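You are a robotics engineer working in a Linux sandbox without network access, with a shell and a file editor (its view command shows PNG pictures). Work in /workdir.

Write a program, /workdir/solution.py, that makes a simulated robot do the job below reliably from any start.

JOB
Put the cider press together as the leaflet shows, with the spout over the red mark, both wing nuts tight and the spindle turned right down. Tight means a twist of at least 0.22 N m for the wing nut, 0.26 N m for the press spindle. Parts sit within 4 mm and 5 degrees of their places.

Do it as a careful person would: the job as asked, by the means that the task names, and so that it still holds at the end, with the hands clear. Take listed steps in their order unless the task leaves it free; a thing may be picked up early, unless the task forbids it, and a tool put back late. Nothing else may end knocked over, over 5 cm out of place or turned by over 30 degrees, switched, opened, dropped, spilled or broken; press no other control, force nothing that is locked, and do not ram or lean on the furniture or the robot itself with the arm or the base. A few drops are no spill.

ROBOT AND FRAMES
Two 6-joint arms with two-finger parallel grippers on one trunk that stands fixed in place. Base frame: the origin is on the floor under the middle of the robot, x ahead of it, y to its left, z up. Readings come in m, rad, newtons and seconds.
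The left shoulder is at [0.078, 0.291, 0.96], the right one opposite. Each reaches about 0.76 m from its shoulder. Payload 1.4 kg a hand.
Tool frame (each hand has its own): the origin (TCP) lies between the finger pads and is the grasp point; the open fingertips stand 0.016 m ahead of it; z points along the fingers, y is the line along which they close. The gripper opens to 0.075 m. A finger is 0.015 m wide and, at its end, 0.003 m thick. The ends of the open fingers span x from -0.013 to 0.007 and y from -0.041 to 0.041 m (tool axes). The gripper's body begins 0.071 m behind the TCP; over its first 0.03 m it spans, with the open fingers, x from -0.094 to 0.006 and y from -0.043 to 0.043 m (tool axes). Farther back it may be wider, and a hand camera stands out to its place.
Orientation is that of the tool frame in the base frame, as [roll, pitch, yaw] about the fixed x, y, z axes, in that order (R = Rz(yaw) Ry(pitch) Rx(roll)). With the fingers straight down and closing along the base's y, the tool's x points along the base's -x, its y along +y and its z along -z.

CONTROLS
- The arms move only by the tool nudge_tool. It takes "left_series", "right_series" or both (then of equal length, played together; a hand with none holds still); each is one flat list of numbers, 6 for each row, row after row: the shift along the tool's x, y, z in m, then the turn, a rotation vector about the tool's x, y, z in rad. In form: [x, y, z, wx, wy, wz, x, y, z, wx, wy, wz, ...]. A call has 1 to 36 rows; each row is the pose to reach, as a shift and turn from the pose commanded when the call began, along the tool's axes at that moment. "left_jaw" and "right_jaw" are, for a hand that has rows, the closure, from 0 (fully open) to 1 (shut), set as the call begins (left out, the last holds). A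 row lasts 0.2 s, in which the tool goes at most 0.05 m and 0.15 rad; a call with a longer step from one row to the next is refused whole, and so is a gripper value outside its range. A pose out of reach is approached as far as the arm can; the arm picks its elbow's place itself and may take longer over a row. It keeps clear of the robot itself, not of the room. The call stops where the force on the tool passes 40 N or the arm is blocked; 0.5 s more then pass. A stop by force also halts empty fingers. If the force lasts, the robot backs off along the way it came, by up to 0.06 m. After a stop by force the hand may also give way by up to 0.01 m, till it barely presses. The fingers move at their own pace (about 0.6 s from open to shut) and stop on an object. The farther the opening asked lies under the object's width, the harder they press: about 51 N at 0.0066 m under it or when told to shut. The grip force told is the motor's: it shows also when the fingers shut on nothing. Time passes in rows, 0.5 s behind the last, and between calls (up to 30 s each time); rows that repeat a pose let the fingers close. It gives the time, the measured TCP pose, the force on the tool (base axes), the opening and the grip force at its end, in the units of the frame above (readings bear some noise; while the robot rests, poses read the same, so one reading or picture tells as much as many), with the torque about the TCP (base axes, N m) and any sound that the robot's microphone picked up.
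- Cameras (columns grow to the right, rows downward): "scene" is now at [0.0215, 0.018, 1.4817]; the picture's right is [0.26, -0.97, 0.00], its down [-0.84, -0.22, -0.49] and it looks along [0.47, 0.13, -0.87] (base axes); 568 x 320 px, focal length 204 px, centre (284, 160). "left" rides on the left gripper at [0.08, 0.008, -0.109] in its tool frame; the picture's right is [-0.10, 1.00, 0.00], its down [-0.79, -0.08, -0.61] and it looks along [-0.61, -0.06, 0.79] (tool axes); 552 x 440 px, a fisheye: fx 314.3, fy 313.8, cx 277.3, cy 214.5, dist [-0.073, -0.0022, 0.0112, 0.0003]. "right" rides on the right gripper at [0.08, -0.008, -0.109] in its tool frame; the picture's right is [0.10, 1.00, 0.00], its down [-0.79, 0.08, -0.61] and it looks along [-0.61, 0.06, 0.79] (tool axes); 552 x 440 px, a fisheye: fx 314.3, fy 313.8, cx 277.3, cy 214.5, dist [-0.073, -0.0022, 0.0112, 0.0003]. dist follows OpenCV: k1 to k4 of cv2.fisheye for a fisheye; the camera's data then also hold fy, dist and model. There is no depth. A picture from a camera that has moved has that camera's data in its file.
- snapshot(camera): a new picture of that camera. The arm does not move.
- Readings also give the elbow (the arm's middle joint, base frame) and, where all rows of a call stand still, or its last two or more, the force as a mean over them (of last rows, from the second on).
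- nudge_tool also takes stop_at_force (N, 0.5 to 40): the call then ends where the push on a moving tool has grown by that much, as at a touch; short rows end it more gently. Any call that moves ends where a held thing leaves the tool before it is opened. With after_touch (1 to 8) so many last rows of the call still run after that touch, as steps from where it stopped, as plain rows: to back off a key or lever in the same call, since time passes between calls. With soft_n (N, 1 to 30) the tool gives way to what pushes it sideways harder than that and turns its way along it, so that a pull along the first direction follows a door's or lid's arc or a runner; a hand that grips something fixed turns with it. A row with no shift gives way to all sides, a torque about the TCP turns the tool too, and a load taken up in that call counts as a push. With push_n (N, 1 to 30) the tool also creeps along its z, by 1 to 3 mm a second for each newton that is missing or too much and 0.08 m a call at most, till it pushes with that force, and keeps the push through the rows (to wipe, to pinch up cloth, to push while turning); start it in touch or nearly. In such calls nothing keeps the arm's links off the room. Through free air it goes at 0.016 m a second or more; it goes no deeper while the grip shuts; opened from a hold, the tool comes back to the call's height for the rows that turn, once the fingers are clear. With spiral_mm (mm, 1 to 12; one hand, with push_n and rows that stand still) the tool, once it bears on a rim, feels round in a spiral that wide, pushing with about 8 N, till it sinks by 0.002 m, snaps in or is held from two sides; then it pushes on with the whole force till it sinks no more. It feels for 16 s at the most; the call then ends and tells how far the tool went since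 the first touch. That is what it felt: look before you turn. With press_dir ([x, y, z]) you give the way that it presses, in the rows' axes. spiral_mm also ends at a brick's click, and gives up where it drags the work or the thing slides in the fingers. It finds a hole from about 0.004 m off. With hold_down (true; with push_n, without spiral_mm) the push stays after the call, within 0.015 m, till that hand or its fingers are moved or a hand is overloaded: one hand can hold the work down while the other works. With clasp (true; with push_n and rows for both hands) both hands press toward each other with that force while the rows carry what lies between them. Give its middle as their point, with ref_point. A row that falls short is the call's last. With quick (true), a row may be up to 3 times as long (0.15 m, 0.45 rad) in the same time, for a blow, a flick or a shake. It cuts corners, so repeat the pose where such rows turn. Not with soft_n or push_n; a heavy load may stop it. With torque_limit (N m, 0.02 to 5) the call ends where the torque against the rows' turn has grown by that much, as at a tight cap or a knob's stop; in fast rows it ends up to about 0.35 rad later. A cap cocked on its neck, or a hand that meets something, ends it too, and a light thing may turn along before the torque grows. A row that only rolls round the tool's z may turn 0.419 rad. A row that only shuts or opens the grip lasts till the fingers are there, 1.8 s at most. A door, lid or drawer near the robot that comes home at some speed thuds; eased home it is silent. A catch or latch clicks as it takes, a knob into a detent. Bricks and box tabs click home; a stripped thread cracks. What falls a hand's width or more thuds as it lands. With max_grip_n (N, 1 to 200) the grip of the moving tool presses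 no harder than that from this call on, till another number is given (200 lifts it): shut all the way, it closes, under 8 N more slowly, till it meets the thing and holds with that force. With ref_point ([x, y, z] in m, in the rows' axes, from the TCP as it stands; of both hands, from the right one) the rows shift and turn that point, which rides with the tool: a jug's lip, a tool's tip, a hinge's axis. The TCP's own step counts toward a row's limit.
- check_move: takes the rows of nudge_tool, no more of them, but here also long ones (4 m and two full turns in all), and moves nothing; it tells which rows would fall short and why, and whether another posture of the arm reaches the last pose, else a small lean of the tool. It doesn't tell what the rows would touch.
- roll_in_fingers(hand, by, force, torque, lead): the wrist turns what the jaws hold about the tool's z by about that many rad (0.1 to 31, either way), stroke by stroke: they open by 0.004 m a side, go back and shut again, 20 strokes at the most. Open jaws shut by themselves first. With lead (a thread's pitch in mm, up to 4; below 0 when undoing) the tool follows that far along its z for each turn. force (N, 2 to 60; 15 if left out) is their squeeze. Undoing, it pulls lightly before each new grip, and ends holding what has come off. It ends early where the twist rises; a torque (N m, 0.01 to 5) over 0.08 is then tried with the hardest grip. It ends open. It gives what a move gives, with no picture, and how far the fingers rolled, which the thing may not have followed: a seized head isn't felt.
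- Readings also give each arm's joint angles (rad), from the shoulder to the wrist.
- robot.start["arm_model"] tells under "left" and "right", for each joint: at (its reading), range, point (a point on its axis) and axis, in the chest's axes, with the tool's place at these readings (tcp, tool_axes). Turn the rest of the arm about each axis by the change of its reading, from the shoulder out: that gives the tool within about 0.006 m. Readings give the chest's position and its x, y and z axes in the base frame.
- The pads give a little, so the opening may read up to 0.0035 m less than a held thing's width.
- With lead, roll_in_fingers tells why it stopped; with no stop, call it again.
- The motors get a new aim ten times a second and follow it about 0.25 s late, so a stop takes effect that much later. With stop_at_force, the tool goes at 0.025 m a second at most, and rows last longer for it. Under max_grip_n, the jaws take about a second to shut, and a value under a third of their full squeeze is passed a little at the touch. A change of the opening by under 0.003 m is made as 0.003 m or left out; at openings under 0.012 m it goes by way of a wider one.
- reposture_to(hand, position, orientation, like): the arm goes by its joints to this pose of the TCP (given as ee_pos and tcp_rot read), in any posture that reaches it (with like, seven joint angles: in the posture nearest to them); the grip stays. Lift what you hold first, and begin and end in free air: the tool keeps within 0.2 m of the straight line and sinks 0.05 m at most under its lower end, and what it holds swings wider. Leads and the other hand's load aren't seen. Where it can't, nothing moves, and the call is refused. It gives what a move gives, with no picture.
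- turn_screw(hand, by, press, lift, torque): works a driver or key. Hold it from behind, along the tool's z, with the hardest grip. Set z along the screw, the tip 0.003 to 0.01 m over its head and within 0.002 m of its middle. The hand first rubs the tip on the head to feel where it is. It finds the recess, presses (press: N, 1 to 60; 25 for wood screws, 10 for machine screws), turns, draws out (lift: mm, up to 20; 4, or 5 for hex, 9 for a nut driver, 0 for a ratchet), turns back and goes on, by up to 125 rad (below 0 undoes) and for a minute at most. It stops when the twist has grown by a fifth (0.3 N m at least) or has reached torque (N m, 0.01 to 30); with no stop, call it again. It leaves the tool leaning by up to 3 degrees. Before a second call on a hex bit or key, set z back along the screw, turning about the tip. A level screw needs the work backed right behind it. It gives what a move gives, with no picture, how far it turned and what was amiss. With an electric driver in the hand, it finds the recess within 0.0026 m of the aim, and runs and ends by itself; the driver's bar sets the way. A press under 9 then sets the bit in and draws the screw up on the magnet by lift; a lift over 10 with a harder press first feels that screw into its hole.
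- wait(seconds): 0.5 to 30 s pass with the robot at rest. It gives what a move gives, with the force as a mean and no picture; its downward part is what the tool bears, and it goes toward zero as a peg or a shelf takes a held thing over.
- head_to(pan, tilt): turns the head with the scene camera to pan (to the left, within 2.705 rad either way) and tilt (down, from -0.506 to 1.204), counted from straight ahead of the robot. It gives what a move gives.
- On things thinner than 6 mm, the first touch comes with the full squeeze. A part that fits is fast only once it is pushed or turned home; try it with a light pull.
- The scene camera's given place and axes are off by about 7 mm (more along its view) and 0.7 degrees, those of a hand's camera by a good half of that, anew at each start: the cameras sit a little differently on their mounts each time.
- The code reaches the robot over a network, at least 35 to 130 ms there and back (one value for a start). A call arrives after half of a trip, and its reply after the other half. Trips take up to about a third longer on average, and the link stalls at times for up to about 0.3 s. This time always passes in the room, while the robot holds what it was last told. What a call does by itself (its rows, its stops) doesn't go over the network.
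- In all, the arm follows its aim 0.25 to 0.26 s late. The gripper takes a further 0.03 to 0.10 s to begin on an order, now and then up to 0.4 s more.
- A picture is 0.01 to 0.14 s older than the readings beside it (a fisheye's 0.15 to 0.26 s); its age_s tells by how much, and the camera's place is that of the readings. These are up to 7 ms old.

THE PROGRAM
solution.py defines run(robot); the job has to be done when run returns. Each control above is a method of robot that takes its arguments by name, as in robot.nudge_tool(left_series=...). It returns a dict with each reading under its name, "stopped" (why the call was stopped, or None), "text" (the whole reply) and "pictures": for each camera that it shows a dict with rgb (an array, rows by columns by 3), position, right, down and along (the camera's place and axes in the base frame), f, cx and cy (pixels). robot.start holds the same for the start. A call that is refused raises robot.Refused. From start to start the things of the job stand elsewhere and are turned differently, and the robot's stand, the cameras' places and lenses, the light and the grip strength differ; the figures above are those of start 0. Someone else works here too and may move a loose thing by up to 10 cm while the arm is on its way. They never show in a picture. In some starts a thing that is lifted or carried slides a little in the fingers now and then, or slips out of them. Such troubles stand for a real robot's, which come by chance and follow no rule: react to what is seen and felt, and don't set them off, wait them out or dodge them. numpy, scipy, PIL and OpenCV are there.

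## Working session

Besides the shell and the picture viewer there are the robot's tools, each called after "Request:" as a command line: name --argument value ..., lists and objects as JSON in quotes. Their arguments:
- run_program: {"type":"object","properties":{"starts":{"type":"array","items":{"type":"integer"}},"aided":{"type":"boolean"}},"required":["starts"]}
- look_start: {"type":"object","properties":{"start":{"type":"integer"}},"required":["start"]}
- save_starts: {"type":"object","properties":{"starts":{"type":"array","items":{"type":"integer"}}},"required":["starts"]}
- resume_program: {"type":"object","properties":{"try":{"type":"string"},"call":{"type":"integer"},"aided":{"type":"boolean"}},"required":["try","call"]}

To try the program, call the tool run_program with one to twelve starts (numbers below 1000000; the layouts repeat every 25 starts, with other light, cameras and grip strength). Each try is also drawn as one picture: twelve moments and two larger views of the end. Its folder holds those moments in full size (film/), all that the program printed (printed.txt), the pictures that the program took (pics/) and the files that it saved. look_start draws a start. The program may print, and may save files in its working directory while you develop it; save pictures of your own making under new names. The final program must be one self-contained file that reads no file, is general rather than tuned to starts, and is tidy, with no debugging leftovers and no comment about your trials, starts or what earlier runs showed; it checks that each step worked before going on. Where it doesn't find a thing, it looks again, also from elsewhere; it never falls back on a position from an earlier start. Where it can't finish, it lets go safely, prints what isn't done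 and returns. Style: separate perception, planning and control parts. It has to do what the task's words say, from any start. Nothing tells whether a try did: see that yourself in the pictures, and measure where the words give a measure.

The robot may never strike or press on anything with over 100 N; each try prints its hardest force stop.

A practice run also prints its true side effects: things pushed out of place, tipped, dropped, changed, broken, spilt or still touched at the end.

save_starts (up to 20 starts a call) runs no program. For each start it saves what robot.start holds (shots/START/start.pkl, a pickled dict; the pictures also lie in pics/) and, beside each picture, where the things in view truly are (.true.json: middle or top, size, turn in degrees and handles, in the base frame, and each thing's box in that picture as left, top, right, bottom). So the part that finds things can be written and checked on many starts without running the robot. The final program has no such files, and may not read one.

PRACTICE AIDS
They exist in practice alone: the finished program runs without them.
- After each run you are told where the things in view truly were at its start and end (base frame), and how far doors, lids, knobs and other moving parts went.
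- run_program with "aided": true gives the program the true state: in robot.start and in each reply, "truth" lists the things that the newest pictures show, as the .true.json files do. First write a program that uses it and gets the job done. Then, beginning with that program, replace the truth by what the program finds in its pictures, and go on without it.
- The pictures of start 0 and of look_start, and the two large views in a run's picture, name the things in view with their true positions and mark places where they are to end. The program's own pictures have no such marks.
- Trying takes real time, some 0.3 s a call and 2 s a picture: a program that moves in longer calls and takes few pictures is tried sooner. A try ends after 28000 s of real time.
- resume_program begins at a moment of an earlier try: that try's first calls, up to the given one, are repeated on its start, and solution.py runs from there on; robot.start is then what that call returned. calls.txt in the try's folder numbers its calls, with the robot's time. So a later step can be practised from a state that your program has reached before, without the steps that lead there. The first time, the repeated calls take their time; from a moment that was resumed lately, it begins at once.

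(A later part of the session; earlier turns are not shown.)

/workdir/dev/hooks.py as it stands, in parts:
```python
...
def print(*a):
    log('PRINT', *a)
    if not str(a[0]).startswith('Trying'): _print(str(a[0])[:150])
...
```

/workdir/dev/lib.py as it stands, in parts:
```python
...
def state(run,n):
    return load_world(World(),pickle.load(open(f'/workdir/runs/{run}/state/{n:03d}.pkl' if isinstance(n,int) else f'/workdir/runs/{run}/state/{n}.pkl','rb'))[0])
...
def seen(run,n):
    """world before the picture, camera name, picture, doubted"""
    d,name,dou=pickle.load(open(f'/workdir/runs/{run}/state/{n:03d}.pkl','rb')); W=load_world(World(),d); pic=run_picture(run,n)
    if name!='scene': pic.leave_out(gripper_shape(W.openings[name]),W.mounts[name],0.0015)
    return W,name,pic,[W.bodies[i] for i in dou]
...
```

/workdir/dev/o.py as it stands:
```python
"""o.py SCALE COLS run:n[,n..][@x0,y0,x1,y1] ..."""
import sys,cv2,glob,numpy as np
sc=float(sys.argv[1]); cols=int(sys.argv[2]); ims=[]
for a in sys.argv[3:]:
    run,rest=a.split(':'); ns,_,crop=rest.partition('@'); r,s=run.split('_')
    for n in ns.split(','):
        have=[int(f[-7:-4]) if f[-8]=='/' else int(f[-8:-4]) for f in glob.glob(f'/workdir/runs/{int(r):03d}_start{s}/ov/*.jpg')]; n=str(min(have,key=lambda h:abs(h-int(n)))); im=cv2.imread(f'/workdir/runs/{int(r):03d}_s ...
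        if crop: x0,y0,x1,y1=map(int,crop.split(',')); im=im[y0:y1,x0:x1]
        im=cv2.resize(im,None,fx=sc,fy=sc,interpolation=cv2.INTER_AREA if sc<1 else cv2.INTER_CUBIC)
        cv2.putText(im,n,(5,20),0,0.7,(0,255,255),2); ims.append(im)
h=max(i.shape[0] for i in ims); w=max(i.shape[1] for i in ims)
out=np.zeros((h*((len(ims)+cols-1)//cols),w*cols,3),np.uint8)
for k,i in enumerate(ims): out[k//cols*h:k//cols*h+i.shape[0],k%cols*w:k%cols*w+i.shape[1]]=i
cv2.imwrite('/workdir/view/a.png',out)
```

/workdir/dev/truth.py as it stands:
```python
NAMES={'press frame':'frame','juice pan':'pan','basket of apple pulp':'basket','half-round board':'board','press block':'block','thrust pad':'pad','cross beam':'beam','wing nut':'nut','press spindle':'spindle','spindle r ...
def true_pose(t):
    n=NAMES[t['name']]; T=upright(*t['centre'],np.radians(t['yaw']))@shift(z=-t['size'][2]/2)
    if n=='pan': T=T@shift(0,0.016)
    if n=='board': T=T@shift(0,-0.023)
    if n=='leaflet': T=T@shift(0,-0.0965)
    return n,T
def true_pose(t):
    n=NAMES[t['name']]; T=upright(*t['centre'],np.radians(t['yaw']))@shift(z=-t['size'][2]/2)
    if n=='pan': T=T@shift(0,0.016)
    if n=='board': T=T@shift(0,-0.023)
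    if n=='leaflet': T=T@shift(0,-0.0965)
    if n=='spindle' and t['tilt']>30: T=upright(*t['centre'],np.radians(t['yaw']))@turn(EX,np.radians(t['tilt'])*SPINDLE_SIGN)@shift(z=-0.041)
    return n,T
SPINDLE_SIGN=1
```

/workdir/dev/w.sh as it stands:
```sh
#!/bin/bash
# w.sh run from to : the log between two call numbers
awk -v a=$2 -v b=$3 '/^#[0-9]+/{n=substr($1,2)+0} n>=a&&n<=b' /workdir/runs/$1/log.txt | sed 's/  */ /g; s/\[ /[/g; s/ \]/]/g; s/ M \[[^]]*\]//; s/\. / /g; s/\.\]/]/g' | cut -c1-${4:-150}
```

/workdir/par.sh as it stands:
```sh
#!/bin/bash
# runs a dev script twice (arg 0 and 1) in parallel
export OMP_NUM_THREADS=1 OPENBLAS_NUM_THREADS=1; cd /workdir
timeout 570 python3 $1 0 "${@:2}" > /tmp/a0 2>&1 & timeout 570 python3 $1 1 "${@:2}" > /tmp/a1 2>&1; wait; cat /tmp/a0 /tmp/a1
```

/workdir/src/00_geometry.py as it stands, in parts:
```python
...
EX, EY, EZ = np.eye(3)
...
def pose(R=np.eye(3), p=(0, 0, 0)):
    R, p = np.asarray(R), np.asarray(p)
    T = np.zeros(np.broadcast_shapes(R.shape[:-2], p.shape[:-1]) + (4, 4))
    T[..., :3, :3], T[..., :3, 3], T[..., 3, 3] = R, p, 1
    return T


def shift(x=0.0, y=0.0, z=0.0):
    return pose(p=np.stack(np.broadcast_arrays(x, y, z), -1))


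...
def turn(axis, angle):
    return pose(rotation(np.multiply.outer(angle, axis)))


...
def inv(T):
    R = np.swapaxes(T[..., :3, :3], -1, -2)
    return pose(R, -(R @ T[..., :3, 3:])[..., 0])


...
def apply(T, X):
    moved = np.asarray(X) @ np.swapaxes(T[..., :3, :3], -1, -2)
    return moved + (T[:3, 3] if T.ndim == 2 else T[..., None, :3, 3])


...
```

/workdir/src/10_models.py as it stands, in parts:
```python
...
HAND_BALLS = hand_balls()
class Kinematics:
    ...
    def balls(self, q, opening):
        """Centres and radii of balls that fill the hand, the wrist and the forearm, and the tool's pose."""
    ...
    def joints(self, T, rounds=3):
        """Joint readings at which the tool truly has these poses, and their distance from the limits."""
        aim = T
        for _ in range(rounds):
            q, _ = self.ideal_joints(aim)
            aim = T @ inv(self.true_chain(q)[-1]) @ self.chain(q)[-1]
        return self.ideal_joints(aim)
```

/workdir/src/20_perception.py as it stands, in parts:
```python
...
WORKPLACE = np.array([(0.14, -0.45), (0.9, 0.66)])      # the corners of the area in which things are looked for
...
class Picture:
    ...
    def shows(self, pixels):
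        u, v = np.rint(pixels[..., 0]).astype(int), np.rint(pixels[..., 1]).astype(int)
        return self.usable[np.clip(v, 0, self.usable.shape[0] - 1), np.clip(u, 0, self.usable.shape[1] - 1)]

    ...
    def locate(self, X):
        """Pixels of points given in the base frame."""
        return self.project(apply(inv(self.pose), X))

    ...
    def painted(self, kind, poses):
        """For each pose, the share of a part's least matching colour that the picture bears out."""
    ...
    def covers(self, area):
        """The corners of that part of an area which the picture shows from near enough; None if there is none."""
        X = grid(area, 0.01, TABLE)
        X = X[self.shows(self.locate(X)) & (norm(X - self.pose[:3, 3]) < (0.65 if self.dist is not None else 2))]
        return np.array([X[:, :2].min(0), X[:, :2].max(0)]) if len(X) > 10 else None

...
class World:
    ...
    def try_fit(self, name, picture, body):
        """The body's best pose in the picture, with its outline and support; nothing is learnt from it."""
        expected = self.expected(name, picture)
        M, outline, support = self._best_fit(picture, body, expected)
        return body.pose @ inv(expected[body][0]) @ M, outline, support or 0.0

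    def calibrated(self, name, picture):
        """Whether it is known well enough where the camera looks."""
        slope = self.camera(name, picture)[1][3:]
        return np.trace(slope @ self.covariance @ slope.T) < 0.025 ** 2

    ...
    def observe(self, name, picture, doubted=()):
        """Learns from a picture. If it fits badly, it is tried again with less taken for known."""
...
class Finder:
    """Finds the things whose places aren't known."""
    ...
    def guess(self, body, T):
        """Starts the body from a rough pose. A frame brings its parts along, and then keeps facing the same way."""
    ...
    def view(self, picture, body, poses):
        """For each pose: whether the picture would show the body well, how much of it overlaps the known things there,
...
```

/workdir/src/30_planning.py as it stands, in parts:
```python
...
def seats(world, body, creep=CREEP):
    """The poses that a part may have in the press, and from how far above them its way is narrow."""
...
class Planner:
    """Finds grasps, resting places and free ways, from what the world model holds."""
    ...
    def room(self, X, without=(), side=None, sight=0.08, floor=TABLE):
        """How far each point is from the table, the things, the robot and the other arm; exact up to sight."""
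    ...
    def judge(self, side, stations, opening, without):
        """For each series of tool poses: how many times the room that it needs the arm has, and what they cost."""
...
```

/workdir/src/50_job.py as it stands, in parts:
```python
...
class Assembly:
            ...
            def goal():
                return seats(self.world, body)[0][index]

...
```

```bash
cd /workdir && dev/w.sh 043_start305 25 56 150 | grep "^#"; python dev/o.py 0.55 3 43_305:26,33,35,39,43,51; python3 - <<'E'
import pickle,glob
print(glob.glob('/workdir/runs/043_start305/*'))
E
```

```text
#25 76s l n22 [-382.4 271.7 -219.3] [-17.6 12.2 129.3] {'jaw': 0.75} F [0 -2 2] w 18.6 
#27 79s l n4 [-0.1 -6 19.8] [0.7 -0.2 -0] F [-1 1 3] w 18.6 
#28 81s l n5 [-0.8 -0.1 20.5] [-0 -0.2 -0.1] F [0 0 1] w 18.6 
#30 84s l n1 [0 0 0] [0 0 0] {'max_grip_n': 5, 'jaw': 1.0} F [2 3 0] w 3.4 
#31 84s l n1 [0 0 0] [0 0 0] {'max_grip_n': 200, 'jaw': 1.0} F [-2 -1 2] w 2.7 
#32 86s l n6 [-18.4 1.8 -23.1] [-0.2 -0.2 -0.3] F [2 2 -7] w 2.7 
#34 99s l n27 [-294.7 24.4 197.5] [-73.2 -1.2 -105.1] F [-4 4 -2] w 1.9 
#36 104s l n8 [-2.2 6 10.9] [-3.6 4.7 -0.7] F [-6 -2 0] w 1.9 
#37 105s l n3 [-0.8 2.6 2.3] [-0.7 0.2 0.4] F [-9 0 -1] w 1.9 
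#38 106s l n3 [-1.6 1.6 2.1] [-0.3 -0.3 0.2] F [-1 -10 1] w 1.9 
#40 108s l n4 [-3.6 1.3 3.3] [-0.6 -0.4 -0.3] F [0 -13 1] w 1.9 
#41 109s l n3 [-1.1 -0.2 0.5] [-0.2 -0.4 -0.3] F [-8 -1 1] w 1.9 
#42 110s l n2 [0.4 -0.6 -0.8] [0.3 -0.2 -0.1] F [-10 1 -3] w 1.9 
#44 113s l n4 [-5.4 -3.1 3.5] [-0.3 -0 -1.9] F [-7 -6 0] w 1.9 
#45 114s l n2 [-0.6 -0.6 0.5] [0.1 -0.1 -0.1] F [-12 -2 -1] w 1.9 
#46 115s l n2 [-0.6 -0.8 0.7] [0.2 -0.2 -0.1] F [-12 2 -1] w 1.9 
#48 118s l n4 [-5.2 -2.6 3.4] [-0.9 -0.2 -1.5] F [-10 -2 1] w 1.9 
#49 119s l n2 [0.7 -0.1 0.3] [-0 0 -0.1] F [-8 -7 2] w 1.9 
#50 120s l n2 [0.7 0 0.4] [-0 0 -0] F [-2 -10 1] w 1.9 
#52 123s l n6 [5.3 0.9 7.9] [-0.2 0.1 0.1] F [-4 -7 3] w 1.9 
#54 126s l n2 [0.3 0.4 0.1] [0 0 0] F [0 -9 3] w 1.9 
#55 127s l n3 [1.2 1.3 -0.1] [-0.3 0.3 0.3] F [-13 1 1] w 1.9 
#56 128s l n2 [0.9 1.2 -0.5] [-0.2 0.1 0.3] F [3 -9 2] w 1.9 
['/workdir/runs/043_start305/log.txt', '/workdir/runs/043_start305/film', '/workdir/runs/043_start305/calls.txt', '/workdir/runs/043_start305/solution.py', '/workdir/runs/043_start305/ov', '/workdir/runs/043_start305/printed.txt', '/workdir/runs/043_start305/state', '/workdir/runs/043_start305/pics', '/workdir/runs/043_start305/film.png']
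```

View /workdir/view/a.png

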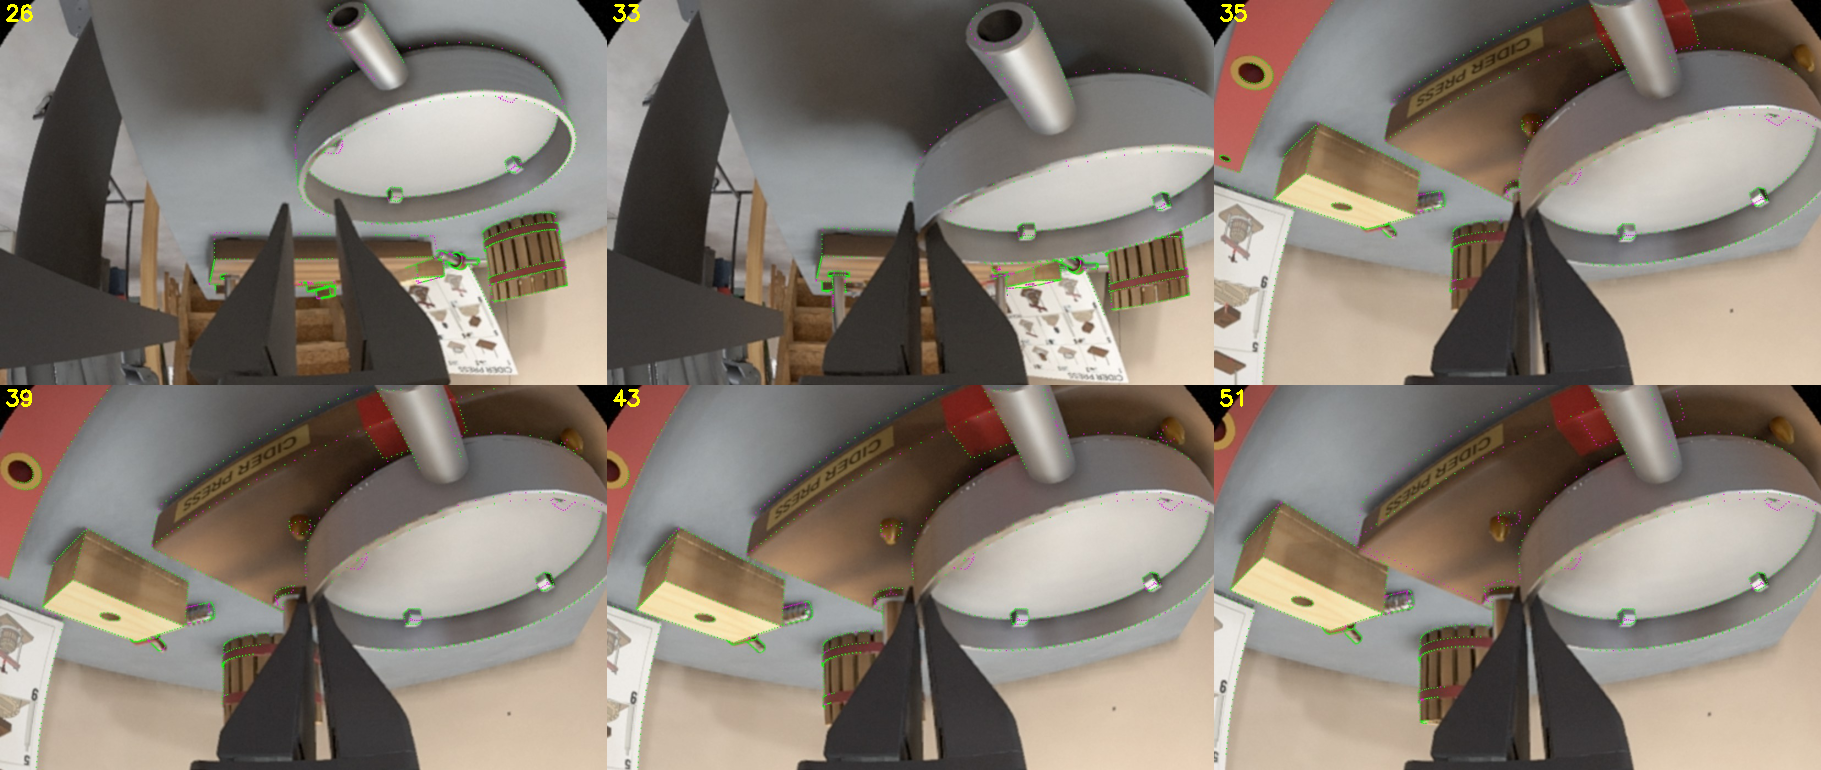

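```bash
cd /workdir && cat > dev/a29.py <<'E'
exec(open('/workdir/dev/lib.py').read())
run='043_start305'
if sys.argv[1]=='0':
  for n in (33,35,39,43,47):
    W,name,pic,dou=seen(run,n); W.observe(name,pic,dou); P=Planner(W); b=W['pan']; goal=seats(W,b)[0]
    tools=(goal@inv(b.pose))[:,None]
    c,r,_=W.arms[name].balls(W.arms[name].joints(tools[0,0])[0],0.003); room=P.room(c,[b])-r
    c2,r,_=W.arms[name].balls(W.joints[name],0.003); room2=P.room(c2,[b])-r
    print(n,'ease',P.judge(name,tools,0.019,[b]),'room at goal',room.min().round(4),HAND_BALLS[room.argmin()],'now',room2.min().round(4),'pinch',inv(b.pose)[:3,3])
else:
  for n in (81,83,87,91,97,107,109,111,113):
    W,name,pic,dou=seen(run,n); body=W['frame']; F=Finder(W); W2=state(run,109)
    F.press={body:W2['frame'].pose,W['pan']:W2['frame'].pose@shift(z=0.026)}; W['pan'].fitted=True; body.pose=W['pan'].pose=None
    W.observe(name,pic); T=W2['frame'].pose; area=pic.covers(WORKPLACE)
    print(n,'cal',W.calibrated(name,pic),'view',F.view(pic,body,T[None]),'shown',pic.shows(pic.locate(apply(T,body.shape.bulk))).mean().round(2),'paint',pic.painted('frame',np.array([T,T@turn(EZ,np.pi)])),end=' ')
    F.guess(body,T); print('fit',round(W.try_fit(name,pic,body)[2],2))
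E
./par.sh dev/a29.py; dev/w.sh 043_start303 52 72 170;  python dev/o.py 0.55 3 43_303:61,67,69
```

```text
33 ease (array([2.076]), array([0.746])) room at goal 0.0084 [0.003 0.002 0.014 0.002 0.5  ] now 0.0343 pinch [ 0.063 -0.044  0.023]
35 ease (array([0.035]), array([10.218])) room at goal -0.0026 [-0.088 -0.016 -0.072  0.016 -0.5  ] now 0.0162 pinch [ 0.064 -0.042  0.028]
39 ease (array([0.066]), array([10.219])) room at goal -0.0026 [-0.088 -0.016 -0.072  0.016 -0.5  ] now 0.0026 pinch [ 0.064 -0.042  0.028]
43 ease (array([0.078]), array([10.224])) room at goal -0.0026 [-0.088 -0.016 -0.072  0.016 -0.5  ] now 0.0035 pinch [ 0.064 -0.042  0.028]
47 ease (array([0.081]), array([10.23])) room at goal -0.0026 [-0.088 -0.016 -0.072  0.016 -0.5  ] now 0.003 pinch [ 0.064 -0.042  0.028]
81 cal True view (array([ True]), array([0.015]), array([False])) shown 0.93 paint [0. 0.] fit 0.67
83 cal True view (array([ True]), array([0.]), array([False])) shown 0.91 paint [0. 0.] fit 0.64
87 cal True view (array([ True]), array([0.]), array([False])) shown 0.95 paint [0. 0.] fit 0.6
91 cal True view (array([ True]), array([0.]), array([False])) shown 0.94 paint [0. 0.] fit 0.62
97 cal True view (array([False]), array([0.03]), array([False])) shown 0.63 paint [0.  0.4] fit 0.67
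107 cal True view (array([False]), array([0.]), array([False])) shown 0.38 paint [0.4 0. ] fit 0.82
109 cal True view (array([ True]), array([0.]), array([False])) shown 0.89 paint [0.133 0.   ] fit 0.66
111 cal True view (array([False]), array([0.]), array([False])) shown 0.46 paint [0.4 0. ] fit 0.66
113 cal True view (array([False]), array([0.03]), array([False])) shown 0.7 paint [0.4 0. ] fit 0.73
#53 120s l n12 [68.6 235.6 148.1] [8.2 -33.7 -53.1] {'jaw': 0.69} F [-8 -1 0] w 22.8 
 see#54 fra0.80 lea0.47(1.3mm,0.1) pan0.61 bas0.65 bea0.91 res0.85 boa0.79 blo0.75 spi0.34 0.7s
#55 122s l n4 [-0.4 -1.4 21.8] [0.5 -0 -0.2] F [-4 -1 1] w 22.8 
#56 124s l n5 [-0.4 1.2 20.4] [0.2 -0 -0.2] F [-6 0 1] w 22.8 
 see#57 fra0.76 lea0.61 pan0.66 bas0.60 bea0.90 res0.85 boa0.82 blo0.72 spi0.41 0.6s
#58 126s l n1 [0 0 0] [0 0 0] {'max_grip_n': 5, 'jaw': 1.0} F [6 2 2] w 9.5 
#59 128s l n1 [0 0 0] [0 0 0] {'max_grip_n': 200, 'jaw': 1.0} F [4 1 3] w 9.1 
#60 130s l n6 [-12.1 -1.7 -27] [0.1 -0.1 -0.2] F [-1 0 -8] w 9.1 
 see#61 fra0.81 lea0.74 pan0.58 bas*0.61(1.9mm,1.9) bea0.92 res0.85 boa0.81 blo0.72 spi0.43 0.5s
#62 135s l n16 [117.8 -221.3 -54.8] [9.1 0.7 25.8] F [1 0 0] w 0.0 stopped in row 10 (left hand): the held thing left the tool; 
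PRINT Trying again: the basket slipped out of the fingers.
#63 136s l n1 [0 0 0] [0 0 0] {'jaw': 0.69} F [1 0 1] w 23.2 
#64 138s l n6 [-0.3 -2 -39.6] [0 -0.1 -0] F [0 0 -2] w 23.2 
#65 140s l n8 [-26 -1.5 -63.1] [-13.4 3.5 -34.7] F [4 -2 3] w 23.2 
#66 144s l n15 [-21.7 147.3 131.2] [24.7 17.6 -82.7] {'jaw': 0.0} F [-10 -6 -1] w 74.9 
 see#67 fra0.73 lea0.81(1.5mm,0.1) pan0.58(1.4mm,1.0) res0.73(2.5mm,1.6) spi0.29 0.4s
> search #67 left FLPbBRBBBSPNN [45 35 104] (3s)
#68 154s l n32 [135.5 -193.2 97] [60 19 -150] {'jaw': 0.0} F [8 -4 1] w 74.9 
 see#69 fra0.65 lea0.94 pan0.50 bas0.55 res0.89 spi0.44(1.8mm,0.7) 0.3s
> search #69 left FLPbBRBBBSPNN [59 20 110] 
#70 158s l n9 [23.5 -208.4 -22.4] [43.9 -16.5 1.1] {'jaw': 0.0} F [5 -2 1] w 74.9 
 see#71 fra0.67(1.0mm,0.0) lea0.98(1.5mm,0.0) pan0.57 bas0.48(1.4mm,0.0) spi0.64(5.1mm,0.5) 0.7s
> search #71 left FLPBBRBBBSPNN [55 31 101] (2s)
== saved survey71 call 71
> survey done at 158s real 252 cpu 52 
> straighten pan False [-0.6 -0.2 26.3] yaw -2 tilt 0.1 TRUE [-1 1 26] yaw -2 tilt 0 
> righting basket from 90 NONE 
> haul basket NONE (7s)
PRINT Trying again: no hand gets at the basket.
#72 172s l n19 [15 -10.8 -168.7] [-20.7 -26.9 -107.9] F [-7 0 -5] w 74.9 
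```

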